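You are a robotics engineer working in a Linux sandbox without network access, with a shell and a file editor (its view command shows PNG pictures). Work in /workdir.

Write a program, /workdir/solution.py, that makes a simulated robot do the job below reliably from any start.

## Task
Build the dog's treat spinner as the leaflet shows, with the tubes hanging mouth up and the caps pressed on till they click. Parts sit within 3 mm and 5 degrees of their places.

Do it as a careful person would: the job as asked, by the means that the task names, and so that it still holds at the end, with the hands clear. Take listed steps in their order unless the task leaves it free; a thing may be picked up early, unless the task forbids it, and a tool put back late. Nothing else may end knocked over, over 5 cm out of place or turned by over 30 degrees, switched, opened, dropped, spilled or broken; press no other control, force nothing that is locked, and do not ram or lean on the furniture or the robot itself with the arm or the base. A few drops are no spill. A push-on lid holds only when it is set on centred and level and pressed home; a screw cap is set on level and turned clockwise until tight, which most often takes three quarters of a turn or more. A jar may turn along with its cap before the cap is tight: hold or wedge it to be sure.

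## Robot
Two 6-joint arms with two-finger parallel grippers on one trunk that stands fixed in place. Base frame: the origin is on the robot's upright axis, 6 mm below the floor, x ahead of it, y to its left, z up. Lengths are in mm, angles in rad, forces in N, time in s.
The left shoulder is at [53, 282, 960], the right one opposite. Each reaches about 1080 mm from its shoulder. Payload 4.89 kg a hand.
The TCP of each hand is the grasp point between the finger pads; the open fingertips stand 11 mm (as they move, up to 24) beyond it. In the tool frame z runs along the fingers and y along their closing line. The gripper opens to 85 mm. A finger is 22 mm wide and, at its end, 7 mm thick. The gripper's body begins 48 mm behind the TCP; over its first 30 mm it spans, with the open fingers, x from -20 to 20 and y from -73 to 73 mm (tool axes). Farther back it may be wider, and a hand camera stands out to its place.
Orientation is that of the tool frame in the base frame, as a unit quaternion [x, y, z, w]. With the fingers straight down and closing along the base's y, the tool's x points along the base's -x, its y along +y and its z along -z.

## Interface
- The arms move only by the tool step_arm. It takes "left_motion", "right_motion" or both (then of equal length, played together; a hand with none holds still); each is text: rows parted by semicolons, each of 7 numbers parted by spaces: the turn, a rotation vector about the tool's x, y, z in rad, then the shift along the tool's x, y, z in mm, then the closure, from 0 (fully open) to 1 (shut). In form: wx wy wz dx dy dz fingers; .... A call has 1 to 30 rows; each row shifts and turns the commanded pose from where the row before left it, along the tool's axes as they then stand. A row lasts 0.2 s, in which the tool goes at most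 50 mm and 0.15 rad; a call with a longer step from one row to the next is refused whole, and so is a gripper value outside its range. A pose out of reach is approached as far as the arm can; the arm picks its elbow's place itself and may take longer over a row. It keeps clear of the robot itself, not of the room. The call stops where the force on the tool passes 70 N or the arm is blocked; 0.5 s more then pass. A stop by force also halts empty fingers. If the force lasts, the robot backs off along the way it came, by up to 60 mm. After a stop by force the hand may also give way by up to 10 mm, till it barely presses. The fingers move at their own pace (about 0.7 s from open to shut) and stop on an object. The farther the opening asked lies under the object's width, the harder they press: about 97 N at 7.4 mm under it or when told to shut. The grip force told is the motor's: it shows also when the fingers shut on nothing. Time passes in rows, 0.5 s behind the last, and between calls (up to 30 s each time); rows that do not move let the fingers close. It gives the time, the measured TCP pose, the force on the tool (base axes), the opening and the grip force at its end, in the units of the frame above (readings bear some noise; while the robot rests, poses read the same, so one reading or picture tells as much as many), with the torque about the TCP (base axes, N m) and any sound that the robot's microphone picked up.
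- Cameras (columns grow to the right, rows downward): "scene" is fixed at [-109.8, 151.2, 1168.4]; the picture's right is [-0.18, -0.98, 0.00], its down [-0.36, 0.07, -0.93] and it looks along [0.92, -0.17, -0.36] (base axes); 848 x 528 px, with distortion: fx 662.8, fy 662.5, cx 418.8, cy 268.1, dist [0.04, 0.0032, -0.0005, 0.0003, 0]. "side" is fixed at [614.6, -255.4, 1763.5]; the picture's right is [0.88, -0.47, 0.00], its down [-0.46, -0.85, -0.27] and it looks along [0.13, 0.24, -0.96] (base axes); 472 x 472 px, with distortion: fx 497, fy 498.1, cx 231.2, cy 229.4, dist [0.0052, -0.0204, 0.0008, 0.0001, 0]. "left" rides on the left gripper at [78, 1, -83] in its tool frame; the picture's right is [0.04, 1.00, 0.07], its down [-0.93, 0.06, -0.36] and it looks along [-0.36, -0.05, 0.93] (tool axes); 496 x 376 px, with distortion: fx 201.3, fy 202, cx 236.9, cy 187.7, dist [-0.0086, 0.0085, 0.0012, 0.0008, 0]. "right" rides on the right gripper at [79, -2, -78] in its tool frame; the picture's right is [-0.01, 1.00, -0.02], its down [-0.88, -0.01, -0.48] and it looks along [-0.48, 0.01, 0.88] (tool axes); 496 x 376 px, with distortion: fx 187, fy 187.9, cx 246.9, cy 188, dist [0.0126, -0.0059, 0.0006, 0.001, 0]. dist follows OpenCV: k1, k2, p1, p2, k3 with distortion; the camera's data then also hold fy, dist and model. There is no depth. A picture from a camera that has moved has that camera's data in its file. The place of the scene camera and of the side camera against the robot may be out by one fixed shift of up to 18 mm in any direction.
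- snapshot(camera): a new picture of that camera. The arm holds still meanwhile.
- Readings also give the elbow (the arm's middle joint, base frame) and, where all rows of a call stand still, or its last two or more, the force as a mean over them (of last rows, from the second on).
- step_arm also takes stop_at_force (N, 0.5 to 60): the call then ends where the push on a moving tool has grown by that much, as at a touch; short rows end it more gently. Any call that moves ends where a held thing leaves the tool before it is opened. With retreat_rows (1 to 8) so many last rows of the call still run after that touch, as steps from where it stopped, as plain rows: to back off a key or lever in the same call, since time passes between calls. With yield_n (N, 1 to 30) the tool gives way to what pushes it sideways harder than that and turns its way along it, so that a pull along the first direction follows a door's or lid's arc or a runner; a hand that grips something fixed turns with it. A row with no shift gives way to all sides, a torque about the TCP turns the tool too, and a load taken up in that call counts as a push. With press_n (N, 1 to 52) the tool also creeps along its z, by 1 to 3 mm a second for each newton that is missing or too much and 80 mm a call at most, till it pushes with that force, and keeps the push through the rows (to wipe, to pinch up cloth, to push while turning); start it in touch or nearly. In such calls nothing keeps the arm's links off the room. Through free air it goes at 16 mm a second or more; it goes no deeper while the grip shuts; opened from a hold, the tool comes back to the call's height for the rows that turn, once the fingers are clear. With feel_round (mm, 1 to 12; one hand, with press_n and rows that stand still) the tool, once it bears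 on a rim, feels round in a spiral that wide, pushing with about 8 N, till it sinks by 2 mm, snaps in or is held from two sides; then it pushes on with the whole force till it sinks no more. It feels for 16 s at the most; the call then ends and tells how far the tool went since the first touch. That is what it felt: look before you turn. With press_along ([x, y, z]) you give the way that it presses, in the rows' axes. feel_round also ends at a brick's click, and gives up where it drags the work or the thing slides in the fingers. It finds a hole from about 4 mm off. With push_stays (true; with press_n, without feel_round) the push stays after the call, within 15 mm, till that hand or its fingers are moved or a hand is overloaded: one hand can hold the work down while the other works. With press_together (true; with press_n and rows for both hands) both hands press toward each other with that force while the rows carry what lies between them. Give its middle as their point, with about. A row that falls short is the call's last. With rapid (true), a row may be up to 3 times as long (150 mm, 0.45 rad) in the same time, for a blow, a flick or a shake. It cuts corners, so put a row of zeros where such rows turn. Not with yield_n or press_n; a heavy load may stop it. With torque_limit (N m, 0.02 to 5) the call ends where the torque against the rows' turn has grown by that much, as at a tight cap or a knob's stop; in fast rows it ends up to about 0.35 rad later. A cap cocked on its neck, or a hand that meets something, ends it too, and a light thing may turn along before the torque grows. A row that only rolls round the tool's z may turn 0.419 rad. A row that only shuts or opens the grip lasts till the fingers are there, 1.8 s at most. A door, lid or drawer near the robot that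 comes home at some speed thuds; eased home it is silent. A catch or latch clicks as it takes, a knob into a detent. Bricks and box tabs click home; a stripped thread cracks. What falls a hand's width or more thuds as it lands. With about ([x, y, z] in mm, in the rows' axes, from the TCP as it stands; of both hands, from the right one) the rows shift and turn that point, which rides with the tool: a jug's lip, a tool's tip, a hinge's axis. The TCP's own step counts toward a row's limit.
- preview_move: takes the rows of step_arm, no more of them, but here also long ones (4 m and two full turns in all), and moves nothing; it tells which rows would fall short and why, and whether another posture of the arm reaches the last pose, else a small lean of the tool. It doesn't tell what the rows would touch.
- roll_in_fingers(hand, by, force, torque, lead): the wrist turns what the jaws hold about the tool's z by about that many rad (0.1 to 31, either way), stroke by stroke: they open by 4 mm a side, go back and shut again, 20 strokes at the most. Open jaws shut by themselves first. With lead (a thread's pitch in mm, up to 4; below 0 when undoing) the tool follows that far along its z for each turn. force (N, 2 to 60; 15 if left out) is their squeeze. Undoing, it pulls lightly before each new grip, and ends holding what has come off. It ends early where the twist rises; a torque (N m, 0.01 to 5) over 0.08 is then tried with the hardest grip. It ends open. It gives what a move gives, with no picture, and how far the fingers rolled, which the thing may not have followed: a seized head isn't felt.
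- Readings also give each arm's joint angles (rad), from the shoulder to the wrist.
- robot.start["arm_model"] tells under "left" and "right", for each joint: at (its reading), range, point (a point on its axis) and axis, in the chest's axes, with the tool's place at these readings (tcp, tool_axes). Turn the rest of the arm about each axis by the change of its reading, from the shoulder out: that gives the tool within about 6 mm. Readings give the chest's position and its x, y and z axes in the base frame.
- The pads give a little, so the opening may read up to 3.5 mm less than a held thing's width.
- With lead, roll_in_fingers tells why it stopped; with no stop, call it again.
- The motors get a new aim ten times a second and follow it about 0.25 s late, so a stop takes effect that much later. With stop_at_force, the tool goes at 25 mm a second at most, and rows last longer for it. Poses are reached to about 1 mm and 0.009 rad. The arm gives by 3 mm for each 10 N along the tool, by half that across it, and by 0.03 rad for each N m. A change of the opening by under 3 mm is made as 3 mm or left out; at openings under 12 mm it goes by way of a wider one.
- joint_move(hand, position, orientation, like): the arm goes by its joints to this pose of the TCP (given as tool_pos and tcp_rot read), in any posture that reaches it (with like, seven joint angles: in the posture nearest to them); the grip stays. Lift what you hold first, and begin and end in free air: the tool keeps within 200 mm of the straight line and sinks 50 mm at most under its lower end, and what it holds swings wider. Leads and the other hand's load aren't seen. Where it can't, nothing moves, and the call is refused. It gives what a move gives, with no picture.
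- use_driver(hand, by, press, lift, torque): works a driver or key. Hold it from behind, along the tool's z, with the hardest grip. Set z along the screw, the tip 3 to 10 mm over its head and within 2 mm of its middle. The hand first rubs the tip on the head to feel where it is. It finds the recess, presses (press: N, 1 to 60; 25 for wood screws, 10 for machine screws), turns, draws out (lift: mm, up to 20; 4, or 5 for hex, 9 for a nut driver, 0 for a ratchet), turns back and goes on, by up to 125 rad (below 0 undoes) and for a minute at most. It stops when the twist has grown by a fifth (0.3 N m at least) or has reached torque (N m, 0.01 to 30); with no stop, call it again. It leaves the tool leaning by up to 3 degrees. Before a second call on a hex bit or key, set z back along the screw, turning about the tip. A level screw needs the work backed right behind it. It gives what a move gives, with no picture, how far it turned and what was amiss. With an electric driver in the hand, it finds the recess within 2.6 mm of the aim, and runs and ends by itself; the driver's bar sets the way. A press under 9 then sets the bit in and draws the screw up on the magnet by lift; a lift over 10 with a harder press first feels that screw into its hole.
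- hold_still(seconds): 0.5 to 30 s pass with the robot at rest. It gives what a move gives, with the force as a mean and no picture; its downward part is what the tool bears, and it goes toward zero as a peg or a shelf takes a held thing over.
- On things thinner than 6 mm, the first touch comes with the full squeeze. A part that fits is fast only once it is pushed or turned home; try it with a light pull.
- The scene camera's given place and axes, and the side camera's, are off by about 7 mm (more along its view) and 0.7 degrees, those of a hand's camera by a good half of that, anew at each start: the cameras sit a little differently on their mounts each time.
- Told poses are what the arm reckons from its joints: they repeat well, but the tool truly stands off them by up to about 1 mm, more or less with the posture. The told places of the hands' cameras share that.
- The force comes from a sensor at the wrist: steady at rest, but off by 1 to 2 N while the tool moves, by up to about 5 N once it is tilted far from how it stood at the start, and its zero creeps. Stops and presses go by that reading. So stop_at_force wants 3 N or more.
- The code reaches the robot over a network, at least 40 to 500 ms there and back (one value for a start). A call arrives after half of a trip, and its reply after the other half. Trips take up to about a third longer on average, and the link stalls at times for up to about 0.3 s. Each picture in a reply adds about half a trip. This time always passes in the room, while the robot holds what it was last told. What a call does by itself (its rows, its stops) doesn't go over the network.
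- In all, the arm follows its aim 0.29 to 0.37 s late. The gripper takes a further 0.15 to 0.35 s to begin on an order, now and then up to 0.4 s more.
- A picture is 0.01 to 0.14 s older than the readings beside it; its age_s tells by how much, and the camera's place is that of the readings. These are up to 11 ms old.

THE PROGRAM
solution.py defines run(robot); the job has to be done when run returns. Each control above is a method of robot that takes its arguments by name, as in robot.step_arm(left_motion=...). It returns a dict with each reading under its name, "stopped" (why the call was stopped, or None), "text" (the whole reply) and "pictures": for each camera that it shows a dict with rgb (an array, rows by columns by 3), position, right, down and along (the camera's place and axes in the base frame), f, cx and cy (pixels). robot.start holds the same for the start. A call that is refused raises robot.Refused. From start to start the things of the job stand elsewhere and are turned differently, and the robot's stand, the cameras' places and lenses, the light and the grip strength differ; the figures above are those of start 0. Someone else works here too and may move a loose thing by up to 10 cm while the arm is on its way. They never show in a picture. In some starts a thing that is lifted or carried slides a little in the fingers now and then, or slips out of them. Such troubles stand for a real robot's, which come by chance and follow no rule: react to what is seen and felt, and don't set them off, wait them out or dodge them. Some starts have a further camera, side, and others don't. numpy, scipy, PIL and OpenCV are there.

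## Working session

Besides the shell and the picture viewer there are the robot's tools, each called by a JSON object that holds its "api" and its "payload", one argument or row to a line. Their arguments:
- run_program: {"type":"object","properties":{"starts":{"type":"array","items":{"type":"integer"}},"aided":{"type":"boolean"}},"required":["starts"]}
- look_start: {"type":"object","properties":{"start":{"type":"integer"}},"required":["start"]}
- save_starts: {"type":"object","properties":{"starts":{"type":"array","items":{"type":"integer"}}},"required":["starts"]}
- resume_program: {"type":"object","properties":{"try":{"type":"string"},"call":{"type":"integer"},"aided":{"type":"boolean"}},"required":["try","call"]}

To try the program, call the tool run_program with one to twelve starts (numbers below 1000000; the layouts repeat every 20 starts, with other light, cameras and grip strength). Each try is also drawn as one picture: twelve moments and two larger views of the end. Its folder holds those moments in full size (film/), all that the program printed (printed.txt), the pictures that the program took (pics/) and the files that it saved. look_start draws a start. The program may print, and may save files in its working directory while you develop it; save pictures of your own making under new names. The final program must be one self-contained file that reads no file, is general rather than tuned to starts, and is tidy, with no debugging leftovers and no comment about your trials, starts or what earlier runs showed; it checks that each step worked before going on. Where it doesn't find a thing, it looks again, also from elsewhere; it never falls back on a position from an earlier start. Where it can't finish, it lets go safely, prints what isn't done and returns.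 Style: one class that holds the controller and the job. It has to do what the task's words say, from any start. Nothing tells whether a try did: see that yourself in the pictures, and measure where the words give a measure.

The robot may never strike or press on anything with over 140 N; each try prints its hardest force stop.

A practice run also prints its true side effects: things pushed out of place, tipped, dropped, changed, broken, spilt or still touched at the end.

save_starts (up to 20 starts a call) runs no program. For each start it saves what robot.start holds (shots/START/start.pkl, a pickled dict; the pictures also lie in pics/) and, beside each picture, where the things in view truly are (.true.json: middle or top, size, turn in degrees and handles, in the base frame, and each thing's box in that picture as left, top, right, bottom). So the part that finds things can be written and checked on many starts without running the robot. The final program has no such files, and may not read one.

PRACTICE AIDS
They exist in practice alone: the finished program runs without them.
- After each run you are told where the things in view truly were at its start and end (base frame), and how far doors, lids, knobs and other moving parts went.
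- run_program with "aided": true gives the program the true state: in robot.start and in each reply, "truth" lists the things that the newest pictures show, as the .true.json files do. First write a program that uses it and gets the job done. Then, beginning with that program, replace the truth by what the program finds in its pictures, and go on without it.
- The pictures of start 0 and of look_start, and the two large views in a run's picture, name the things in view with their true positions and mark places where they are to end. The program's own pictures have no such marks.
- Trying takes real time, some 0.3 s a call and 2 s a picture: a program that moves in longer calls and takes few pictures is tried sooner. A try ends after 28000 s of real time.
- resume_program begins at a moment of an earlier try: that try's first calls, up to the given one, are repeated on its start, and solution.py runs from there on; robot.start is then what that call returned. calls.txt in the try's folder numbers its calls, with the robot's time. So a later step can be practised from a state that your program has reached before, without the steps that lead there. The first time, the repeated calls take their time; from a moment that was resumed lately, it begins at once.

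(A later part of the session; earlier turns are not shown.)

```bash
cd /workdir/dev && cat b_vis.py
```

```text
# ---------------------------------------------------------------------------- the parts' shapes

def make_part(kind, pose, colour=None):
    return Record(kind=kind, pose=pose, colour=colour or ("green" if kind == "cap" else "wood"))


def sheet_of(leaflet):
    """The frame of the leaflet's sheet: x to the right, y up the page."""
    return leaflet @ make_pose(SHEET_FOOT * Y, turn(SHEET_SLOPE * X))


def solids_of(part, scale):
    half = SIZE[part.kind] * scale / 2
    if part.kind != "tube":
        return [solid(part.pose, half)]
    axle = part.pose @ make_pose(PIN_HEIGHT * scale * Z, turn(90 * DEG * Y))
    return [solid(part.pose, half, True), solid(axle, scale * np.array([BOSS_RADIUS, BOSS_RADIUS, BOSS_REACH]), True),
            solid(axle, scale * np.array([PIN_RADIUS, PIN_RADIUS, PIN_REACH]), True)]


def part_spheres(kind, pose, scale):
    """Rows of x, y, z and radius that fill a part at a pose."""
    rows = {"post": [(0, y, z, 9) for y in (-9.5, 9.5) for z in np.linspace(-46, 46, 7)],
            "tube": [(0, 0, z, 23) for z in (-18, 0, 18)] + [(x, 0, PIN_HEIGHT, 4.5) for x in (-34, -27, 27, 34)]
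            + [(17 * np.cos(a), 17 * np.sin(a), -35, 6) for a in np.arange(6) * 60 * DEG],
            "cap": [(x, y, 0, 9) for x in (-4, 4) for y in (-13, 0, 13)]}[kind]
    rows = scale * np.array(rows, float)
    return np.column_stack([carry(pose, rows[:, :3]), rows[:, 3]])


def resting_pose(kind, face, spot, yaw, scale):
    """The pose of a part that rests on a spot with the given face uppermost."""
    along = X if face[2] else Z
    return make_pose(spot + np.abs(face) @ SIZE[kind] * scale * Z / 2, turn(yaw * Z) @ [along, np.cross(face, along), face])


@lru_cache(maxsize=None)
def grips_of(kind, scale):
    """The ways to hold a part: tool poses in its frame, with the width and the drawback of each."""
    yaws = {"post": {0: 0, 90: 0.8}, "cap": {0: 0, 90: 0.3},
            "tube": {yaw: min(abs(yaw), 45) / 100 for yaw in range(-75, 91, 15)}}[kind]
    heights = {"post": {38: 0.1, 25: 0, 0: 0.4, -30: 0.8}, "tube": {22: 0, 0: 0.6, -16: 0.8}, "cap": {0: 0}}[kind]
    depths = (10,) if kind == "tube" else (6, 3, 0.5, -1.5)
    bodies = solids_of(make_part(kind, np.eye(4)), scale)
    poses, widths, costs = [], [], []
    for yaw in yaws:
        width = SIZE[kind][0 if yaw == 90 else 1] * scale
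        spheres = hand_spheres(width + 1)
        for height, depth, angle, sign in product(heights, depths, range(0, 360, 10), (1, -1)):
            closing = sign * turn(yaw * DEG * Z) @ Y
            approach = turn(angle * DEG * closing) @ -Z
            pose = make_pose(height * scale * Z + (depth - fingertip(width)) * approach,
                             np.array([np.cross(closing, approach), closing, approach]).T)
            if all(np.all(distance_to(body, carry(pose, spheres[:, :3])) > spheres[:, 3]) for body in bodies):
                poses.append(pose)
                widths.append(width)
                costs.append(yaws[yaw] + heights[height] + 0.05 * (10 - depth))
    return Record(poses=np.array(poses), widths=np.array(widths), costs=np.array(costs))


def straight_edge(middle, half, face_a, face_b):
    """Samples of an edge: point, direction, and the way across each of its two faces."""
    count = int(np.clip(norm(half) / 1.5, 3, 10) + norm(half) / 12)
    return [(middle + t * half, half / norm(half), face_a, face_b)
            for t in np.linspace(-1, 1, count) * (1 - 2.2 / norm(half))]


def round_edge(middle, axis, radius, inward, depth, count):
    """Samples of a rim; its flat face reaches inward from it, and its wall down the axis."""
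    first = np.cross(axis, Y)
    spokes = [np.cos(a) * first + np.sin(a) * Y for a in np.arange(count) * 2 * np.pi / count]
    return [(middle + radius * spoke, np.cross(axis, spoke), -inward * spoke, -depth * axis) for spoke in spokes]


def hole_edges(middle, half_a, half_b, depth, land):
    """Samples of the rim of a rectangular hole."""
    return [sample for a, b in ((half_a, half_b), (half_b, half_a)) for sign in (-1, 1)
            for sample in straight_edge(middle + sign * a, b, sign * a / norm(a) * land, depth)]


@lru_cache(maxsize=None)
def fixed_edges(kind):
    """The samples of a part's edges at scale 1."""
    half = np.diag(SIZE[kind] / 2)
    if kind == "tube":
        radius, wall = RIM_RADIUS, RIM_RADIUS - BORE_RADIUS
        samples = round_edge(half[2], Z, radius, wall, 80, 40) + round_edge(half[2], Z, BORE_RADIUS, -wall, 30, 32)
        samples += round_edge(FOOT * Z - half[2], -Z, half[0, 0] - 0.2, radius, 80, 32)
        for end in (X, -X):
            samples += round_edge(PIN_HEIGHT * Z + BOSS_REACH * end, end, BOSS_RADIUS, 16, 8, 16)
        return np.array(samples)
    samples = [sample for a, b, c in (half, half[[1, 2, 0]], half[[2, 0, 1]]) for i, j in product((-1, 1), repeat=2)
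               for sample in straight_edge(i * b + j * c, a, -2 * i * b, -2 * j * c)]
    if kind == "base":
        for k in range(4):
            samples += hole_edges(half[2] + (k - 1.5) * PITCH * X, SOCKET * X / 2, SOCKET * Y / 2, -60 * Z, 20)
    elif kind == "cap":
        samples += hole_edges(-half[2], half[0] - CAP_WALL * X, half[1] - CAP_WALL * Y, CAP_OVERLAP * Z, CAP_WALL)
    else:
        samples = [s for s in samples if abs(s[0][1]) > SLOT_WIDTH / 2 + 1.5 or s[0][2] < 0]
        for face in (-half[0], half[0]):
            samples += straight_edge(face + half[2] - SLOT_DEPTH * Z, SLOT_WIDTH / 2 * Y, -30 * Z, -2 * face)
            for side in (-Y, Y):
                samples += straight_edge(face + half[2] + (SLOT_WIDTH * side - SLOT_DEPTH * Z) / 2,
                                         SLOT_DEPTH / 2 * Z, 13 * side, -2 * face)
    return np.array(samples)


def outline_edges(eye, middle, half, radius):
    """Samples of the two lines along which the eye sees a cylinder end."""
    axis = half / norm(half)
    toward = eye - middle - (eye - middle) @ axis * axis
    if norm(toward) < 1.5 * radius:
        return []
    near, toward = radius / norm(toward), toward / norm(toward)
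    samples = []
    for sign in (-1, 1):
        spoke = near * toward + sign * np.sqrt(1 - near ** 2) * np.cross(axis, toward)
        away = sign * np.cross(axis, spoke)
        samples += straight_edge(middle + radius * spoke, half, -radius * (spoke + away), radius * (away - spoke))
    return samples


def edges_of(part, scale, eye):
    """A part's edge samples in the base frame, and which of them belong to its steel pins."""
    samples, steel = fixed_edges(part.kind), []
    if part.kind == "tube":
        eye = carry(inverse(part.pose), eye) / scale
        plastic = outline_edges(eye, 0 * Z, SIZE["tube"] * Z / 2, SIZE["tube"][0] / 2)
        for end in (X, -X):
            plastic += outline_edges(eye, PIN_HEIGHT * Z + (BOSS_REACH - 3.5) * end, 4 * end, BOSS_RADIUS)
            steel += outline_edges(eye, PIN_HEIGHT * Z + (PIN_REACH - 4) * end, 5 * end, PIN_RADIUS)
            steel += round_edge(PIN_HEIGHT * Z + PIN_REACH * end, end, PIN_RADIUS, 8, 8, 8)
        samples = np.array([*samples, *plastic, *steel])
    samples = scale * samples @ part.pose[:3, :3].T
    samples[:, 0] += part.pose[:3, 3]
    return samples, np.arange(len(samples)) >= len(samples) - len(steel)


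# ---------------------------------------------------------------------------- pictures

def ramp(values, low, high):
    return np.clip((values - low) / (high - low), 0, 1)


def project(view, points):
    """The pixels of points; those behind the camera or far to its side land outside the picture."""
    local = (points - view.pose[:3, 3]) @ view.pose[:3, :3]
    depth = np.maximum(local[..., 2], 1e-3)
    x, y = np.clip(local[..., 0] / depth, -2, 2), np.clip(local[..., 1] / depth, -2, 2)
    k1, k2, p1, p2, k3 = view.dist
    r2 = x * x + y * y
    gain = 1 + np.clip(r2 * (k1 + r2 * (k2 + r2 * k3)), -0.25, 0.25)
    return np.stack([view.focal[0] * (x * gain + 2 * p1 * x * y + p2 * (r2 + 2 * x * x)) + view.centre[0],
                     view.focal[1] * (y * gain + 2 * p2 * x * y + p1 * (r2 + 2 * y * y)) + view.centre[1]], -1)


def sample(image, pixels):
    """An image's values at a list or grid of pixels, 0 outside it."""
    grid = pixels.astype(np.float32).reshape(-1, pixels.shape[-2], 2)
    return cv2.remap(image, grid, None, cv2.INTER_LINEAR).reshape(pixels.shape[:-1] + image.shape[2:])


def make_view(camera, picture):
    told = make_pose(picture["position"], np.array([picture["right"], picture["down"], picture["along"]]).T)
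    return Record(camera=camera, picture=picture, told=told, rgb=picture["rgb"].astype(np.float32) / 255)


def correct_view(view, fix):
    """Sets a view's camera to the told one, corrected in its place, axes, focal length, centre and distortion."""
    picture = view.picture
    view.pose = view.told @ make_pose(fix[:3], turn(fix[3:6]))
    view.focal = np.array([picture["f"], picture.get("fy", picture["f"])]) * (1 + fix[6])
    view.centre = (picture["cx"], picture["cy"]) + fix[7:9]
    view.dist = picture.get("dist", np.zeros(5)) + np.eye(5)[0] * fix[9]


def nearest_views(views, point, count):
    """The views that show a point from closest by."""
    showing = [view for view in views if sample(view.free, project(view, point[None]))[0] > 0.9]
    return sorted(showing, key=lambda view: norm(view.pose[:3, 3] - point))[:count]


def mask_robot(view):
    """Marks where in the picture the robot and its load leave the view free."""
    (centres, radii), (rows, columns) = view.robot, view.rgb.shape[:2]
    u, v = np.meshgrid(np.arange(1.5, columns, 4), np.arange(1.5, rows, 4))
    rays = np.stack([(u - view.centre[0]) / view.focal[0], (v - view.centre[1]) / view.focal[1], 1 + 0 * u], -1)
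    local = (centres - view.pose[:3, 3]) @ view.pose[:3, :3]
    tangent = np.sqrt(np.maximum(norm(local) ** 2 - (radii + 3) ** 2, 1))
    free = (rays / norm(rays)[..., None] @ local.T < tangent).all(-1)
    view.free = cv2.resize(free.astype(np.float32), (columns, rows))


def neutral_colour(view, points=None):
    """The usual colour of the pale things in the picture or at given points of it, if there are enough."""
    if points is None:
        colours = view.rgb[::5, ::5].reshape(-1, 3)
    else:
        pixels = project(view, points)
        colours = sample(view.rgb, pixels)[sample(view.free, pixels) > 0.9]
    top = colours.max(1)
    pale = colours[(top > 0.25) & (top < 0.97) & (colours.min(1) > 0.7 * top)]
    return np.median(pale / pale.mean(1, keepdims=True), 0) if len(pale) > 80 else None


def find_colours(view, neutral):
    """Adds maps from 0 to 1: for the parts' colours, for any strong colour, for pale things and for bare table."""
    smooth = cv2.GaussianBlur(view.rgb, (0, 0), 0.6)
    hue, saturation, value = cv2.split(cv2.cvtColor(smooth / np.float32(neutral), cv2.COLOR_RGB2HSV))
    strong, lit = ramp(saturation, 0.10, 0.23), ramp(value, 0.1, 0.2)
    view.maps = {"any": strong * ramp(saturation * value, 0.025, 0.06), "pale": (1 - strong) * lit,
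                 "bare": ramp(saturation, 0.11, 0.07) * lit}
    for colour, (low, high) in HUES.items():
        off = np.abs((hue - (low + high) / 2 + 180) % 360 - 180) - (high - low) / 2
        view.maps[colour] = view.maps["any"] * ramp(off, 4, -4)
    view.vivid = 2.6 * smooth - 1.6 * smooth.mean(2, keepdims=True)


def grid_over(frame, low, high, step):
    """A grid of points in a frame's x-y plane."""
    x, y = np.meshgrid(np.arange(low[0], high[0], step), np.arange(low[1], high[1], step))
    return carry(frame, np.stack([x, y, 0 * x], -1))


def filled(views, colour, points):
    """From 0 to 1, how well the views agree that a thing of this colour is at the points."""
    pro = con = 0
    for view in views:
        pixels = project(view, points)
        weight = sample(view.free, pixels) * ramp(norm(points - view.pose[:3, 3]), 1000, 400)
        shown = sample(view.maps[colour], pixels)
        pro = pro + weight * shown
        con = con + weight * (sample(view.maps["pale"], pixels) + 0.1 * (1 - shown))
    return pro / (pro + (1 + 0.4 * pro) * con + 0.25)


def silhouette(view, body):
    """The pixels that a solid covers."""
    corners = carry(body.pose, (body.half + 1) * list(product((-1, 1), repeat=3)))
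    points = np.vstack([np.linspace(a, b, 7) for a, b in combinations(corners, 2)])
    points = points[carry(inverse(view.pose), points)[:, 2] > 10]
    mask = np.zeros(view.free.shape, np.uint8)
    if len(points):
        cv2.fillConvexPoly(mask, cv2.convexHull(np.rint(project(view, points)).astype(np.int32)), 1)
    return mask > 0


def unexplained(view, colour, parts, scale):
    """A view's map of a colour without the known parts. The posts' wood is yellower than the base's."""
    shown = view.maps[colour].copy()
    for part in parts:
        covered = silhouette(view, solids_of(part, scale)[0])
        if part.kind == "base" and covered.any():
            red, green, _ = cv2.split(cv2.GaussianBlur(view.rgb, (0, 0), 1) + 0.01)
            tint = np.log(green / red)
            tint = (tint[covered] - np.median(tint[covered])) * (-1 if colour == "red" else 1)
            shown[covered] *= ramp(tint, 0.05, 0.1) if colour == "wood" else ramp(tint, 0.12, 0.24)
        elif part.colour in (colour, "wood"):
            shown[covered] = 0
    return shown


def vote(views, maps, points):
    """The share of the views in whose maps the points are marked."""
    marked = seen = 0
    for view, shown in zip(views, maps):
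        pixels = project(view, points)
        weight = sample(view.free, pixels) * ramp(norm(points - view.pose[:3, 3]), 800, 300)
        marked, seen = marked + weight * sample(shown, pixels), seen + weight
    return marked / (seen + 0.5)


def find_rectangles(fill, grid, size, count, least):
    """Poses at which a rectangle of this size stands out in a map over a grid, the best first."""
    along = grid[0, 1] - grid[0, 0]
    step, heading = norm(along), np.arctan2(along[1], along[0])
    rim = 4 + 2 * step
    reach = int((norm(size) / 2 + rim) / step) + 1
    x, y = np.meshgrid(*[np.arange(-reach, reach + 1) * step] * 2)
    yaws = np.arange(0, 180, 3 if max(size) > 80 else 10) * DEG
    scores = []
    for yaw in yaws:
        outside = np.maximum(np.abs(x * np.cos(yaw) + y * np.sin(yaw)) - size[0] / 2,
                             np.abs(y * np.cos(yaw) - x * np.sin(yaw)) - size[1] / 2)
        inner = ramp(outside, step / 2, -step / 2)
        ring = (1 - inner) * (outside < rim)
        kernel = inner / inner.sum() - ring / ring.sum()
        scores.append(cv2.filter2D(fill.astype(np.float32), -1, kernel, borderType=cv2.BORDER_REPLICATE))
    best, which, poses = np.max(scores, 0), np.argmax(scores, 0), []
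    while len(poses) < count and best.max() > least:
        cell = np.unravel_index(best.argmax(), best.shape)
        poses.append(make_pose(grid[cell], turn((heading + yaws[which[cell]]) * Z)))
        best[(np.abs(carry(inverse(poses[-1]), grid)[..., :2]) < np.add(size, min(size) * 0.6) / 2).all(-1)] = 0
    return poses


def trace_edges(view, part, scale, blockers, reach, masked):
    """Looks across each edge of a part that the view should show, and rates the steps of colour there."""
    eye = view.pose[:3, 3]
    samples, steel = edges_of(part, scale, eye)
    points, _, face_a, face_b = samples.transpose(1, 0, 2)
    shows_a, shows_b = ((points - eye) * face_b).sum(1) > 0, ((points - eye) * face_a).sum(1) > 0
    pixels = project(view, points)
    seen = (shows_a | shows_b) & (pixels > 4).all(1) & (pixels < np.array(view.rgb.shape[1::-1]) - 5).all(1)
    if masked:
        seen &= sample(view.free, pixels) > 0.9
    for body in solids_of(part, scale):
        seen &= ~hides(body, eye, points, -0.4)
    for body in blockers:
        seen &= ~hides(body, eye, points, 0.8)
    if seen.sum() < 2:
        return None
    samples, pixels, steel, shows_a, crease = (a[seen] for a in (samples, pixels, steel, shows_a, shows_a & shows_b))
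    points = samples[:, 0]
    slope = np.stack([project(view, points + 0.5 * axis) - project(view, points - 0.5 * axis) for axis in (X, Y, Z)], 2)
    tangent = (slope @ samples[:, 1, :, None])[..., 0]
    tangent /= norm(tangent)[:, None] + 1e-9
    normal = tangent[:, ::-1] * (1, -1)
    widths = np.einsum("ni,nij,nkj->nk", normal, slope, samples[:, 2:])
    width = np.where(shows_a, widths[:, 0], widths[:, 1])
    normal *= -np.sign(width)[:, None]
    width = np.where(crease, np.abs(widths).min(1), np.abs(width))

    offsets = np.arange(-reach - 2, reach + 2.1, 0.5)
    line = pixels[:, None] + offsets[:, None] * normal[:, None]
    colours = np.mean([sample(view.vivid, line + t * tangent[:, None]) for t in (-1.2, 0, 1.2)], 0)
    step = norm(np.gradient(colours, 0.5, axis=1))
    own = np.where(steel[:, None], 1 - sample(view.maps["any"], line), sample(view.maps[part.colour], line) ** 0.4)
    before, here, after = step[:, 3:-5], step[:, 4:-4], step[:, 5:-3]
    rating = ramp(here / (colours[:, 4:-4].mean(2) + 0.15), 0.02, 0.09) * ((here > before) & (here >= after))
    rating *= own[:, :-8] * np.where(crease[:, None], 0.4 + 0.6 * own[:, 8:], 1 - 0.3 * own[:, 8:])
    places = offsets[4:-4] + 0.25 * np.clip((after - before) / np.maximum(2 * here - before - after, 1e-6), -1, 1)
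    outward = (normal * (pixels - view.centre)).sum(1)
    lens = np.column_stack([outward, normal, outward * norm((pixels - view.centre) / view.focal) ** 2])
    return Record(view=view, points=points, lens=lens, pull=np.einsum("ni,nij->nj", normal, slope), rating=rating,
                  places=places, weight=np.where((width > 0.6) & (width < 3.5), 0.15, 1.0))


def settle(slopes, traces, spread, so_far, search):
    """The change of the unknowns that lays the traced edges on steps of colour, and each edge's support."""
    rating, places, weight = (np.concatenate([getattr(t, name) for t in traces])
                              for name in ("rating", "places", "weight"))
    slopes, rows = slopes * spread, np.arange(len(slopes))
    narrow, wide = (1.6, 1.1, 0.8, 0.7, 0.7), (6, 4.5, 3.2, 2.2, 1.6, 1.1, 0.8, 0.7)
    beginnings = [(np.zeros(len(spread)), narrow)]
    if search:
        soft = ndimage.gaussian_filter1d(ndimage.maximum_filter1d(rating, 5, 1), 3.5, 1) * weight[:, None]
        soft[:, [0, -1]] = 0
        tries, some = np.random.default_rng(0).normal(size=(2000, len(spread))), rows[::len(rows) // 600 + 1]
        tries[::3] *= 0.4
        cells = np.rint(2 * tries @ slopes[some].T).astype(int) + rating.shape[1] // 2
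        best = tries[np.argsort(-soft[some, cells.clip(0, rating.shape[1] - 1)].sum(1))[:4]]
        beginnings += list(product(best, (narrow, wide)))
    peaks = np.argsort(-rating, 1)[:, :8]
    rating, places, results = rating[rows[:, None], peaks], places[rows[:, None], peaks], []
    for change, widths in beginnings:
        for width in widths:
            fitness = rating * np.exp(-0.5 * ((places - (slopes @ change)[:, None]) / width) ** 2)
            chosen = fitness.argmax(1)
            trust = weight * fitness[rows, chosen] / 0.6 ** 2
            change = np.linalg.solve(slopes.T * trust @ slopes + np.eye(len(spread)),
                                     slopes.T * trust @ places[rows, chosen] - so_far)
        results.append((weight @ fitness[rows, chosen] - 0.3 * norm(so_far + change) ** 2, change, fitness[rows, chosen]))
    return max(results, key=lambda result: result[0])[1:]


def fit_edges(views, parts, scale, shift, tilt, blockers=(), axes=np.eye(3), masked=True, grow=0.0, fixes=None):
    """Moves parts as one body so that their edges lie where the views show edges.

    shift and tilt say how far the body may be off along and about the given axes, grow how far its scale
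    may be off. With fixes, the mounts of the cameras are fitted as well. The result holds the first part's
    pose and the share of the edges that the pictures bear out, in all and view by view.
    """
    parts, views = [Record(**vars(part)) for part in parts], [Record(**vars(view)) for view in views]
    cameras, fixes = list(fixes or ()), dict(fixes or {})
    spread = np.array([*shift, *np.multiply(tilt, DEG), grow, *np.tile(CAMERA_DOUBT, len(cameras))])
    so_far = np.concatenate([np.zeros(7), *(fixes[name] / CAMERA_DOUBT for name in cameras)])
    result = Record(pose=parts[0].pose, scale=scale, fixes=fixes, support=0.0, supports=[0.0], count=0, evidence=0)
    bodies = [solids_of(part, scale) for part in parts]
    for reach in (int(np.clip(3.5 * max(shift), 6, 30)), 4, 3):
        middle = parts[0].pose[:3, 3]
        traces = [trace_edges(view, part, scale, list(blockers) + sum(bodies[:i] + bodies[i + 1:], []), reach, masked)
                  for view in views for i, part in enumerate(parts)]
        traces = [trace for trace in traces if trace]
        if not traces:
            return result
        slopes = []
        for trace in traces:
            pull, arm, camera = trace.pull, trace.points - middle, trace.view.pose
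            mount = np.hstack([-pull @ camera[:3, :3], np.cross(pull, trace.points - camera[:3, 3]) @ camera[:3, :3],
                               trace.lens])
            slopes.append(np.hstack([pull @ axes, np.cross(arm, pull) @ axes, (arm * pull).sum(1, keepdims=True)]
                                    + [mount * (name == trace.view.camera) for name in cameras]))
        change, support = settle(np.vstack(slopes), traces, spread, so_far, reach > 4)
        so_far, change = so_far + change, change * spread
        rotation, scale = turn(axes @ change[3:6]), scale * (1 + change[6])
        for part in parts:
            part.pose = make_pose(middle + axes @ change[:3] - rotation @ middle, rotation) @ part.pose
        bodies = [solids_of(part, scale) for part in parts]
        for name, step in zip(cameras, change[7:].reshape(-1, len(CAMERA_DOUBT))):
            fixes[name] = fixes[name] + step
        for view in views if fixes else ():
            correct_view(view, fixes[view.camera])
    weight = np.concatenate([trace.weight for trace in traces])
    owners = np.concatenate([[id(trace.view)] * len(trace.weight) for trace in traces])
    supports = [np.sum((weight * support)[owners == id(v)]) / (np.sum(weight[owners == id(v)]) + 1) for v in views]
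    return Record(pose=parts[0].pose, scale=scale, fixes=fixes, supports=supports, count=weight.sum(),
                  support=weight @ support / (weight.sum() + 1), evidence=weight @ (support - 0.3))


def match_leaflet(views, leaflets, step):
    """For each supposed pose of the leaflet, how well its drawings agree with the views, up to 1."""
    page = np.zeros((300, 420), np.float32)
    for darkness, outline in DRAWINGS:
        cv2.fillPoly(page, [np.array(outline) + (210, 0)], darkness)
    spots = grid_over(np.eye(4), (-204, 12), (205, 236), step).reshape(-1, 3)
    drawn = sample(cv2.GaussianBlur(page, (0, 0), step / 3), spots[:, :2] + (210, 0))
    spots, scores = carry(sheet_of(np.eye(4)), spots), []
    darkness = [cv2.GaussianBlur(1 - view.rgb.min(2), (0, 0), step / 8) for view in views]
    for batch in np.array_split(np.array(leaflets), len(leaflets) * len(spots) // 200000 + 1):
        points = spots @ batch[:, :3, :3].transpose(0, 2, 1) + batch[:, None, :3, 3]
        total, seen_in_all = 0, 0.25 * len(spots)
        for view, dark in zip(views, darkness):
            pixels = project(view, points)
            seen, shown = sample(view.free, pixels) > 0.9, sample(dark, pixels)
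            count = seen.sum(1, keepdims=True) + 1e-6
            a, b = (seen * (c - (c * seen).sum(1, keepdims=True) / count) for c in (drawn, shown))
            total = total + count[:, 0] * (a * b).sum(1) / np.sqrt((a * a).sum(1) * (b * b).sum(1) + 1e-3)
            seen_in_all = seen_in_all + count[:, 0]
        scores.append(total / seen_in_all)
    return np.concatenate(scores)


def refine_leaflet(views, leaflet, rise):
    """The best pose of the leaflet near a given one, whose height may be off by rise, and its match."""
    tries = np.random.default_rng(0).normal(size=(120, 4))
    tries[0] = 0
    for width in (8, 5, 3, 2, 1):
        poses = [leaflet @ make_pose(width * t[:3] * (1, 1, rise / 8), turn(width * t[3] * 0.3 * DEG * Z))
                 for t in tries]
        scores = match_leaflet(views, poses, 7)
        leaflet = poses[scores.argmax()]
    return leaflet, scores.max()


def read_order(view, leaflet):
    """The tubes' colours from left to right in the leaflet's view from above, or None if it isn't clear."""
    patch = grid_over(np.eye(4), (-2, -4), (3, 5), 2).reshape(-1, 3)
    row = PLAN_MIDDLE + np.arange(-3, 4)[:, None, None] * PLAN_PITCH / 2 * X + patch
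    best, order = 0.5, None
    for slide in grid_over(np.eye(4), (-8, -8), (9, 9), 2).reshape(-1, 3):
        pixels = project(view, carry(sheet_of(leaflet), row + slide))
        share = {colour: sample(view.maps[colour], pixels).mean(1) for colour in (*TUBE_COLOURS, "green")}
        for colours in permutations(TUBE_COLOURS):
            score = min(share["green"][::2].mean(), *(share[c][2 * i + 1] for i, c in enumerate(colours)))
            if score > best:
                best, order = score, colours
    return order
```

```bash
cd /workdir/dev && cat c_ctl.py
```

```text
class Setback(Exception):
    """A step did not go as planned."""


class TreatSpinner:
    """The controller of both arms and the job that they do."""

    def __init__(self, robot):
        self.robot = robot
        self.readings = robot.start
        self.aim = {hand: self.tool(hand) for hand in HANDS}
        self.aim_known = {hand: False for hand in HANDS}
        self.closure = {hand: 0.0 for hand in HANDS}
        self.camera_mount = {hand: None for hand in HANDS}
        self.camera_fix = {hand: 0 * CAMERA_DOUBT for hand in HANDS}
        self.neutral = {hand: np.ones(3) for hand in HANDS}
        self.scale = 1.0
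        self.table = 740.0
        self.table_end = -330.0
        self.leaflet = None
        self.base = None
        self.order = None
        self.loose = []
        self.clutter = []
        self.fitted = []
        self.failed = []
        self.held = None
        self.clicked = False

    # ------------------------------------------------------------------------ moving

    def tool(self, hand):
        rotation = Rotation.from_quat(self.readings[f"{hand}_tcp_rot"]).as_matrix()
        return make_pose(self.readings[f"{hand}_tool_pos"], rotation)

    def opening(self, hand):
        return self.readings[f"{hand}_grip_width"]

    def force(self, hand):
        return np.array(self.readings[f"{hand}_contact_force"])

    def play(self, hand, poses, **options):
        """Leads the hand through poses, a row each, and tells why it stopped early, if it did."""
        for first in range(0, len(poses), 30):
            rows = []
            for pose in poses[first:first + 30]:
                step = inverse(self.aim[hand]) @ pose
                row = [*turn_vector(step[:3, :3]), *step[:3, 3], self.closure[hand]]
                rows.append(" ".join(f"{value:.6f}" for value in row))
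                self.aim[hand] = pose
            self.readings = self.robot.step_arm(**{f"{hand}_motion": "; ".join(rows)}, **options)
            self.clicked |= any(word in str(self.readings.get("heard")) for word in ("snap", "click"))
            if self.readings["stopped"]:
                break
        disturbed = bool(self.readings["stopped"]) or "press_n" in options
        miss = inverse(self.aim[hand]) @ self.tool(hand)
        share = 0.5 if self.aim_known[hand] and not disturbed and norm(miss[:3, 3]) < 2 else 1.0
        self.aim[hand] = self.aim[hand] @ make_pose(share * miss[:3, 3], turn(share * turn_vector(miss[:3, :3])))
        self.aim_known[hand] = not disturbed
        if self.held and self.opening(self.held.hand) < self.held.width - 7:
            kind, self.held = self.held.part.kind, None
            raise Setback(f"a {kind} slipped out of the fingers")
        return self.readings["stopped"]

    def glide(self, hand, goal, stride=45.0, **options):
        """Moves straight to a pose."""
        return self.play(hand, between(self.aim[hand], goal, stride), **options)

    def set_opening(self, hand, opening):
        """Asks for an opening; the fingers go there with the next move."""
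        self.closure[hand] = float(np.clip(1 - opening / FULL_OPENING, 0, 1))

    def furniture(self):
        """The table, the leaflet, the stands in line with it and the counter beyond the table's end."""
        frame = self.leaflet
        return [block(frame, (-410, -490, -90), (1600, 500, 0)),
                block(sheet_of(frame), (-214, -10, -150), (214, SHEET_HEIGHT + 4, 3)),
                block(frame @ make_pose(-100 * Y, turn(-8 * DEG * X)), (205, 0, 0), (1500, 200, 276)),
                block(frame, (-2200, -210, -700), (self.table_end - 3, 700, 345)),
                block(frame, (-2200, -160, 0), (-750, 700, 600))]

    def solids(self, parts, skip=None):
        return [body for part in parts if part is not skip for body in solids_of(part, self.scale)]

    def obstacles(self):
        """What a travelling hand keeps clear of, wherever things may have been moved on the table."""
        layer = block(self.leaflet, (-400, -480, 0), (1600, 0, FLIGHT_LEVEL - 12))
        return self.furniture() + self.clutter + [layer]

    def clearance(self, hand, poses, spheres, bodies, other_arm=True):
        """For each tool pose, the arm's least distance from the solids and the other arm."""
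        centres, radii = arm_spheres(hand, np.asarray(poses), spheres)
        least = np.full(len(centres), 60.0)
        low, high = centres.min((0, 1)), centres.max((0, 1))
        for body in bodies:
            middle = body.pose[:3, 3]
            if norm(middle - np.clip(middle, low, high)) < norm(body.half) + 120:
                least = np.minimum(least, (distance_to(body, centres) - radii).min(1))
        if not other_arm:
            return least
        outline = np.array([(0, 0, -20, 60), (0, 0, -90, 78), (88, 0, -98, 30), (0, 0, -170, 55), (0, 0, -245, 65)])
        other, other_radii = arm_spheres(OTHER[hand], self.tool(OTHER[hand])[None], outline)
        thick = radii > 10
        apart = norm(centres[:, thick, None] - other[0]) - radii[thick, None] - other_radii
        return np.minimum(least, apart.min((1, 2)) - 15)

    def load_spheres(self, hand):
        """The spheres of the hand as it is, or is about to be, with what it holds."""
        spheres = hand_spheres(self.opening(hand))
        if self.held and self.held.hand == hand:
            return np.vstack([spheres, part_spheres(self.held.part.kind, self.held.in_tool, self.scale)])
        asked = FULL_OPENING * (1 - self.closure[hand])
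        return spheres if abs(asked - self.opening(hand)) < 3 else np.vstack([spheres, hand_spheres(asked)])

    def route(self, hand, goal):
        """The rows of a free way to a pose: straight if possible, else up, across and down."""
        start, spheres, bodies = self.aim[hand], self.load_spheres(hand), self.obstacles()
        at_start, at_goal = self.clearance(hand, [start, goal], spheres, bodies)
        back = -self.leaflet[:3, 1]
        detours = sorted(product((0, 15, 35, 70, 110, 160, 220), (0, 50, 100, 170, 280)), key=sum)
        for margin, detour, long_way in product((11, 5), [None] + detours, (False, True)):
            if detour is None:
                legs = [(start, goal, long_way)]
            else:
                level = max(start[2, 3], goal[2, 3]) + detour[0]
                out, home = (shifted(pose, (level - pose[2, 3]) * Z + detour[1] * back) for pose in (start, goal))
                legs = [(start, out, False), (out, home, long_way), (home, goal, False)]
            legs = [leg for leg in legs if leg[2] or sum(pose_gap(*leg[:2])) > 1e-3] or legs[:1]
            way = np.array([start] + [pose for a, b, long in legs for pose in between(a, b, 20, long)])
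            arm = posture(hand, way)
            if arm.strain.max() > max(1.0, arm.strain[0], arm.strain[-1]) + 0.04 or \
                    np.abs(np.diff(arm.roll)).max() > 0.6:
                continue
            eased = np.minimum(at_start + 0.1 * norm(way[:, :3, 3] - start[:3, 3]),
                               at_goal + 0.1 * norm(way[:, :3, 3] - goal[:3, 3])) - 3
            if np.all(self.clearance(hand, way, spheres, bodies) >= np.minimum(margin, eased)):
                return [pose for a, b, long in legs for pose in between(a, b, 45, long) + [b]][:-1]
        raise Setback(f"no free way for the {hand} hand")

    def travel(self, hand, goal):
        """Goes to a pose through free air."""
        stopped = self.play(hand, self.route(hand, goal))
        distance, angle = pose_gap(self.tool(hand), goal)
        if stopped or distance > 8 or angle > 4 * DEG:
            raise Setback(f"the {hand} hand fell short by {distance:.0f} mm ({stopped})")

    def travel_to_best(self, hand, poses, costs, margin):
        """Goes to the cheapest of the poses that is in reach and has this much room."""
        poses = np.array(poses)
        strain = posture(hand, poses).strain
        ranked = [i for i in np.argsort(np.array(costs) + 0.3 * strain) if strain[i] < 0.9]
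        spheres, bodies, failures = self.load_spheres(hand), self.obstacles(), 0
        for first in range(0, len(ranked), 40):
            batch = poses[ranked[first:first + 40]]
            for pose in batch[self.clearance(hand, batch, spheres, bodies) >= margin][:2]:
                try:
                    return self.travel(hand, pose)
                except Setback:
                    failures += 1
                    if failures > 4:
                        raise
        raise Setback(f"no room for the {hand} hand")

    def park(self, hand):
        """Takes the hand out of the other's way."""
        spots = [np.array([x, SIDE[hand] * y, self.table + z])
                 for x, y, z in product((330, 400, 470), (250, 330, 400, 470), (340, 420))]
        if min(norm(self.tool(hand)[:3, 3] - spot) for spot in spots) > 6:
            costs = [norm(spot - (400, SIDE[hand] * 470, self.table + 340)) / 100 for spot in spots]
            self.travel_to_best(hand, [make_pose(spot, DOWN) for spot in spots], costs, 45)

    def face(self, hand, target, distance, twist=0.0, swing=(0, 0, 0)):
        """Points the hand's camera at a target, as near to the given distance and attitude as it can."""
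        poses, costs = [], []
        for more_twist, lean_x, lean_y in product(np.arange(-90, 91, 30) * DEG, np.arange(-30, 31, 15) * DEG,
                                                  np.arange(-45, 16, 15) * DEG):
            rotation = hand_rotation(twist + more_twist, np.add(swing, (lean_x, lean_y, 0)))
            for farther in (0, 35, 80, 140):
                poses.append(make_pose(target - rotation @ (CAMERA_PLACE + (distance + farther) * FREE_RAY), rotation))
                costs.append(0.5 * abs(more_twist) + np.hypot(lean_x, lean_y) + farther / 160)
        self.travel_to_best(hand, poses, costs, 15)
```

```bash
cd /workdir/dev && cat d_see.py
```

```text
    # ------------------------------------------------------------------------ seeing

    def look(self, hand):
        """A new picture from a hand's camera."""
        return self.prepare(hand, self.robot.snapshot(camera=hand)["pictures"][hand])

    def prepare(self, hand, picture):
        view = make_view(hand, picture)
        correct_view(view, self.camera_fix[hand])
        if self.camera_mount[hand] is None:
            self.camera_mount[hand] = inverse(self.tool(hand)) @ view.told
        view.tool = view.told @ inverse(self.camera_mount[hand])
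        arms = [arm_spheres(name, self.tool(name)[None], self.load_spheres(name)) for name in HANDS]
        centres, radii = np.vstack([arm[0][0] for arm in arms]), np.hstack([arm[1] for arm in arms])
        apart = norm(centres - view.told[:3, 3]) > radii + 38
        view.robot = centres[apart], radii[apart]
        mask_robot(view)
        neutral = neutral_colour(view, None if self.leaflet is None else self.work_area(0, 15).reshape(-1, 3))
        if neutral is not None:
            self.neutral[hand] = neutral
        find_colours(view, self.neutral[hand])
        return view

    def work_area(self, height, step):
        """A grid at a height over the part of the table that lies in front of the stands."""
        return grid_over(shifted(self.leaflet, height * Z), (-400, -485), (700, -60), step)

    def seat(self, kind, index):
        """The pose of a part in the finished spinner, counted from the left."""
        top = SIZE["base"][2] / 2 - SOCKET[2] + SIZE["post"][2]
        height = {"post": top - SIZE["post"][2] / 2, "tube": top - SLOT_DEPTH + PIN_RADIUS - PIN_HEIGHT,
                  "cap": top - CAP_OVERLAP + SIZE["cap"][2] / 2}[kind]
        along = (index - (1 if kind == "tube" else 1.5)) * PITCH
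        return self.base.pose @ make_pose(self.scale * np.array([along, 0, height]))

    def seated(self, kind, index):
        return make_part(kind, self.seat(kind, index), self.order[index] if kind == "tube" else None)

    def assembly(self, without=None):
        return [self.base] + [self.seated(*place) for place in self.fitted if place != without]

    def find_base(self, views):
        """The empty base, roughly, wherever it lies ahead of the robot."""
        grid = grid_over(make_pose((self.table + SIZE["base"][2]) * Z), (300, -700), (1300, 700), 5)
        fill = filled(views, "wood", grid)
        fits = [fit_edges(views, [make_part("base", shifted(pose, -SIZE["base"] * Z / 2))], scale,
                          (9, 9, 8), (0, 0, 2), grow=0.03, fixes=self.camera_fix)
                for scale in (0.96, 1.04) for pose in find_rectangles(fill, grid, SIZE["base"][:2] * scale, 3, 0.2)]
        best = max(fits, key=lambda fit: fit.support, default=None)
        return best if best and best.support > 0.4 else None

    def find_leaflet(self, views):
        """The leaflet, which stands somewhere behind the base and faces the robot."""
        foot = np.array([*self.base.pose[:2, 3], self.table])
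        frames = [make_pose(foot, turn(yaw * DEG * Z)) for yaw in range(-150, -29, 6)]
        poses = [make_pose(spot, frame[:3, :3]) for frame in frames
                 for spot in grid_over(frame, (-400, 120), (200, 440), 12).reshape(-1, 3)]
        scores = match_leaflet(views, poses, 22)
        leaflet, match = max((refine_leaflet(views, poses[i], 4) for i in np.argsort(-scores)[:3]),
                             key=lambda found: found[1])
        return leaflet if match > 0.5 else None

    def survey(self):
        """Finds the base and the leaflet from high above the table."""
        for x, y, lean in ((610, 0, 20), (520, 0, 12), (680, -110, 25), (680, 90, 25)):
            for hand in sorted(HANDS, key=lambda name: SIDE[name] * (self.aim[name][1, 3] - y)):
                high = shifted(self.aim[hand], max(1075 - self.aim[hand][2, 3], 0) * Z)
                goal = make_pose((x, y + 170 * SIDE[hand], 1075), hand_rotation(0, -lean * DEG * Y))
                self.play(hand, between(self.aim[hand], high) + between(high, goal))
            views = [self.look(hand) for hand in HANDS]
            found = self.find_base(views)
            if found:
                self.take_base(found)
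                self.leaflet = self.find_leaflet(views)
                if self.leaflet is not None:
                    return
        raise Setback("the base and the leaflet were not found")

    def take_base(self, fit):
        self.base, self.scale = make_part("base", fit.pose), fit.scale
        self.table = fit.pose[2, 3] - SIZE["base"][2] * fit.scale / 2

    def circle_base(self, hand, count=6):
        """Pictures of the base from several sides."""
        side, views = SIDE[hand], []
        self.park(OTHER[hand])
        for distance, twist, swing in ((290, 0, (0, -35)), (290, 0, (-35, 0)), (240, 0, (0, 0)), (230, -90, (-40, 0)),
                                       (240, -75, (0, -10)), (240, 80, (0, -10)))[:count]:
            self.face(hand, self.base.pose[:3, 3] + 16 * Z, distance, side * twist * DEG,
                      DEG * np.array([side * swing[0], swing[1], 0]))
            views.append(self.look(hand))
        return views

    def calibrate(self):
        """Measures the base, the kit's scale and the cameras' mounts, and reads the leaflet."""
        self.survey()
        close, wide = [], []
        for hand in HANDS:
            close += self.circle_base(hand)
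            wide += self.look_over_table(hand, 0)
        views = close + wide
        for shift in (8, 4, 2):
            fit = fit_edges(views, [self.base], self.scale, [shift] * 3, (0, 0, 1), grow=0.02, fixes=self.camera_fix)
            self.take_base(fit)
            self.camera_fix = fit.fixes
            for view in views:
                correct_view(view, fit.fixes[view.camera])
                mask_robot(view)
        if fit.support < 0.5 or sorted(fit.supports[:len(close)])[1] < 0.35:
            self.camera_fix = {hand: 0 * CAMERA_DOUBT for hand in HANDS}
            raise Setback("the pictures of the base disagree")
        self.leaflet[2, 3] = self.table
        for _ in range(2):
            self.leaflet, _ = refine_leaflet(close, self.leaflet, 0)
        if self.base.pose[:3, 0] @ self.leaflet[:3, 0] < 0:
            self.base.pose = self.base.pose @ HALF_TURN
        orders = [order for order in (read_order(view, self.leaflet) for view in views) if order]
        if len(orders) < 2:
            raise Setback("the leaflet could not be read")
        self.order = max(orders, key=orders.count)
        self.table_end = self.find_table_end(wide)
        self.take_stock(wide)

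    def track_base(self, views):
        """Brings the base's pose up to date if it has hardly moved; tells whether that is so."""
        fit = fit_edges(views, self.assembly(), self.scale, (2, 2, 0), (0, 0, 0.5), self.solids(self.loose))
        note("   base", np.round((inverse(self.base.pose) @ fit.pose)[:2, 3], 1), round(pose_gap(fit.pose, self.base.pose)[1] / DEG, 1), round(fit.support, 2), round(fit.count))  # DEBUG
        if fit.support > 0.45 and fit.count > 25:
            self.base.pose = fit.pose
        return self.base.pose is fit.pose

    def locate_base(self, views):
        """Finds the base again, with all that is mounted on it, wherever it was pushed."""
        top = self.base.pose @ make_pose(SIZE["base"] * self.scale * Z / 2)
        grid, fits = grid_over(top, (-330, -260), (330, 260), 4), []
        for pose in [top] + find_rectangles(filled(views, "any", grid), grid, SIZE["base"][:2] * self.scale, 2, 0.1):
            move = (pose if pose[:3, 0] @ top[:3, 0] > 0 else pose @ HALF_TURN) @ inverse(top)
            parts = [make_part(part.kind, move @ part.pose, part.colour) for part in self.assembly()]
            fits.append(fit_edges(views, parts, self.scale, (8, 8, 0), (0, 0, 3), self.solids(self.loose)))
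        fit = max(fits, key=lambda found: found.support)
        note("   BASE", np.round((inverse(self.base.pose) @ fit.pose)[:2, 3], 1), round(pose_gap(fit.pose, self.base.pose)[1] / DEG, 1), round(fit.support, 2), round(fit.count))  # DEBUG
        if fit.support < 0.36:
            raise Setback("the base is not to be seen")
        self.base.pose = fit.pose

    def locate(self, part, view, masked=True):
        """Brings a loose part's pose up to date."""
        blockers = self.solids(self.loose + self.assembly(), part)
        fit = fit_edges([view], [part], self.scale, (2, 2, 0), (0, 0, 2.5), blockers, masked=masked)
        note("   locate", np.round((fit.pose - part.pose)[:2, 3], 1), round(pose_gap(fit.pose, part.pose)[1] / DEG, 1), round(fit.support, 2))  # DEBUG
        if fit.count < 12:
            return
        if fit.support < 0.7 * SURE[part.kind] or pose_gap(fit.pose, part.pose)[0] > 6:
            raise Setback(f"a {part.kind} is no longer where it was")
        part.pose = fit.pose

    def fit_held(self, view, in_tool, doubt):
        """Fits the held part, starting from a pose in the tool frame; it can slide and pivot between the pads."""
        part = make_part(self.held.part.kind, view.tool @ in_tool, self.held.part.colour)
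        roll = 1.0 if part.kind == "tube" else 0.3
        fit = fit_edges([view], [part], self.scale, (doubt, 0.5, doubt), (roll, doubt, roll), axes=view.tool[:3, :3],
                        masked=False)
        return Record(in_tool=inverse(view.tool) @ fit.pose, support=fit.support)

    def locate_held(self, view):
        """Brings the held part's pose in the fingers up to date, if it looks different than before."""
        held = self.held
        seen = self.fit_held(view, held.seen.in_tool, 1.5)
        if seen.support < 0.85 * held.seen.support:
            pads = make_pose((fingertip(held.width) - 7) * Z)
            seen = max((self.fit_held(view, pads @ make_pose(0, turn(angle * DEG * Y)) @ inverse(pads) @ held.seen.in_tool, 4)
                        for angle in range(-60, 61, 5)), key=lambda fit: fit.support)
            seen = self.fit_held(view, seen.in_tool, 3)
        slide = seen.in_tool @ inverse(held.seen.in_tool)
        ends = carry(held.in_tool, np.outer((-0.5, 0.5), SIZE[held.part.kind] * Z))
        note("   held", np.round(carry(slide, ends) - ends, 1).tolist(), np.round(turn_vector(slide[:3, :3]) / DEG, 1), round(seen.support, 2), round(held.seen.support, 2))  # DEBUG
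        if norm(carry(slide, ends) - ends).max() > 1.8 and seen.support > 0.25:
            held.in_tool, held.seen = slide @ held.in_tool, seen

    def is_seated(self, place, views):
        """Whether the views show a part in its place in the spinner."""
        part = self.seated(*place)
        fit = fit_edges(views, [part], self.scale, (1, 1, 2), (1.5, 1.5, 1.5), self.solids(self.assembly(place)))
        distance, angle = pose_gap(fit.pose, part.pose)
        return fit.support > 0.55 * SURE[part.kind] and distance < 3 and angle < 5 * DEG

    def look_over_table(self, hand, aside):
        """Pictures of the hand's half of the table."""
        views = []
        self.park(OTHER[hand])
        for u, v in {"left": ((-260, -250), (-130, -400), (90, -320)),
                     "right": ((610, -380), (460, -240), (310, -400))}[hand]:
            self.face(hand, carry(self.leaflet, (u + aside, v + aside, 0)), 340)
            views.append(self.look(hand))
        return views

    def find_table_end(self, views):
        """How far along the leaflet the table's left end lies."""
        strip, steps = grid_over(self.leaflet, (-450, -440), (-290, -240), 2), 0
        for view in views:
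            pixels = project(view, strip)
            seen = ndimage.minimum_filter(sample(view.free, pixels), 5) > 0.9
            steps += (np.minimum(norm(np.gradient(sample(view.vivid, pixels), axis=1)), 0.15) * seen).sum(0)
        return -450 + 2 * ndimage.uniform_filter1d(steps, 3).argmax()

    def find_resting(self, views, kind, colour, count):
        """Up to so many parts of a kind that rest on the table, on whichever face."""
        blockers, found = self.solids(self.loose + self.assembly()), []
        for face in FACES[kind][:1] + tuple(face for face in FACES[kind][2:] if face[2] or face.sum() < 0):
            size = np.abs(resting_pose(kind, face, 0, 0, 1)[:3, :3] @ SIZE[kind]) * self.scale
            grid = self.work_area(size[2] - (15 if kind == "tube" and not face[2] else 3), 3)
            fill = filled(views, colour, grid) * np.all([distance_to(body, grid) > 2 for body in blockers], 0)
            spins = (0,) if kind != "tube" else range(0, 180, 20) if face[2] else (-28, -10, 10, 28)
            for top in find_rectangles(fill, grid, size[:2], count + 6, 0.2):
                spot, heading = np.array([*top[:2, 3], self.table]), np.arctan2(top[1, 0], top[0, 0])
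                for yaw, spin in product((0,) if face[2] else (0, np.pi), spins):
                    pose = resting_pose(kind, face, spot, heading + yaw, self.scale) @ make_pose(0, turn(spin * DEG * Z))
                    found.append(fit_edges(nearest_views(views, pose[:3, 3], 4), [make_part(kind, pose, colour)],
                                           self.scale, (3, 3, 0), (0, 0, 6), blockers))
                    if found[-1].support < 0.5 * SURE[kind]:
                        break
        best = []
        for fit in sorted(found, key=lambda fit: -fit.evidence):
            if fit.support > SURE[kind] and fit.count > 30 and all(pose_gap(fit.pose, other.pose)[0] > 20 for other in best):
                best.append(fit)
        return [make_part(kind, fit.pose, colour) for fit in sorted(best, key=lambda fit: -fit.support)[:count]]

    def find_spots(self, views, kind, colour):
        """The likeliest spots for a part that has gone astray."""
        maps = [unexplained(view, colour, self.loose + self.assembly(), self.scale) for view in views]
        grid = self.work_area(0, 5) + np.arange(9, 150, 7)[:, None, None, None] * Z
        outside = distance_to(self.furniture()[1], grid) > 6
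        votes = vote(views, maps, grid) ** 3 * outside
        width = {"post": 2.2, "tube": 3.0, "cap": 1.5}[kind]
        votes = ndimage.gaussian_filter(votes, (0.7, width, width)) - ndimage.uniform_filter(votes, (1, 27, 27))
        spots = []
        while len(spots) < 5 and votes.max() > 0.04:
            spots.append(grid[np.unravel_index(votes.argmax(), votes.shape)])
            note("   spot", spots[-1].round(), round(votes.max(), 2))
            votes[norm(grid - spots[-1]) < 55] = 0
        return spots

    def find_fallen(self, views, kind, colour, spot):
        """The best fit of a part near a spot, in whatever attitude."""
        known, random = self.loose + self.assembly(), np.random.default_rng(0)
        maps, blockers = [unexplained(view, colour, known, self.scale) for view in views], self.solids(known)
        spheres = part_spheres(kind, np.eye(4), self.scale)
        inside = np.vstack([spheres[:, :3] + 0.7 * spheres[:, 3:] * way for way in (X, -X, Y, -Y, Z, -Z)])

        def fitted(pose, shift, tilt):
            return fit_edges(views, [make_part(kind, pose, colour)], self.scale, [shift] * 3, [tilt] * 3, blockers)

        poses = np.tile(make_pose(spot), (30, 1, 1))
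        for width in (4, 2, 1, 0.5):
            tries = np.repeat(poses[:, None], 60, 1)
            tries[..., :3, 3] += random.normal(size=(30, 60, 3)) * 3 * width
            turns = Rotation.from_rotvec(random.normal(size=(1800, 3)) * 0.2 * width ** 1.5).as_matrix()
            tries[..., :3, :3] = turns.reshape(30, 60, 3, 3) @ tries[..., :3, :3]
            points = inside @ tries[..., :3, :3].swapaxes(-1, -2) + tries[..., None, :3, 3]
            scores = (vote(views, maps, points) ** 2 * (points[..., 2] > self.table)).mean(-1)
            poses = tries[np.arange(30), scores.argmax(1)]
        fits = [fitted(pose, 5, 10) for pose in poses]
        for count in (3, 1):
            fits = sorted(fits, key=lambda fit: -fit.evidence)[:count]
            fits += [fitted(fit.pose @ make_pose(0, turn(flip * X) @ turn(spin * DEG * Z)), 3, 7) for fit in fits
                     for flip in (0, np.pi) for spin in range(0, 180, 30)]
        return fitted(max(fits, key=lambda fit: fit.evidence).pose, 2, 4)

    def find_clutter(self, views):
        """Boxes round the things on the table that are no part of the kit."""
        floor, known = grid_over(self.leaflet, (-370, -450), (700, -115), 4), self.solids(self.loose + self.assembly())
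        levels = floor + np.arange(10, 100, 15)[:, None, None, None] * Z
        seen, bare = False, False
        for view in views:
            pixels = project(view, levels)
            free = sample(view.free, pixels) > 0.9
            hidden = np.any([hides(body, view.pose[:3, 3], floor.reshape(-1, 3), 7) for body in known], 0)
            seen |= free[0] & ~hidden.reshape(floor.shape[:2])
            bare |= free & (sample(view.maps["bare"], pixels) > 0.5)
        heights = 15 * np.cumprod(seen & ~bare, 0).sum(0)
        labels, count = ndimage.label(ndimage.binary_opening(heights > 0, np.ones((3, 3))))
        boxes = []
        for cells in (labels == label for label in range(1, count + 1)):
            (x, y), size, angle = cv2.minAreaRect(floor[cells][:, :2].astype(np.float32))
            if cells.sum() > 25 and max(size) < 140 and not cells[:, 0].any():
                boxes.append(solid(make_pose((x, y, self.table), turn(angle * DEG * Z)),
                                   (size[0] / 2 + 2, size[1] / 2 + 2, np.percentile(heights[cells], 75) + 10)))
        return boxes

    def missing(self, kind, colour):
        """How many parts of a kind are neither mounted nor known to lie somewhere."""
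        known = [part for part in self.loose + self.assembly() if (part.kind, part.colour) == (kind, colour)]
        return (1 if kind == "tube" else 4) - len(known)

    def take_stock(self, views):
        """Finds the loose parts and all else on the table."""
        self.loose = []
        for kind, colour in KIT:
            if self.missing(kind, colour):
                self.loose += self.find_resting(views, kind, colour, self.missing(kind, colour))
        self.clutter = self.find_clutter(views)

    def scan(self, aside=0.0):
        """Finds the base and all that is on the table anew."""
        views = [view for hand in HANDS for view in self.look_over_table(hand, aside)]
        self.loose = []
        self.locate_base(nearest_views(views, self.base.pose[:3, 3], 3))
        self.take_stock(views)
```

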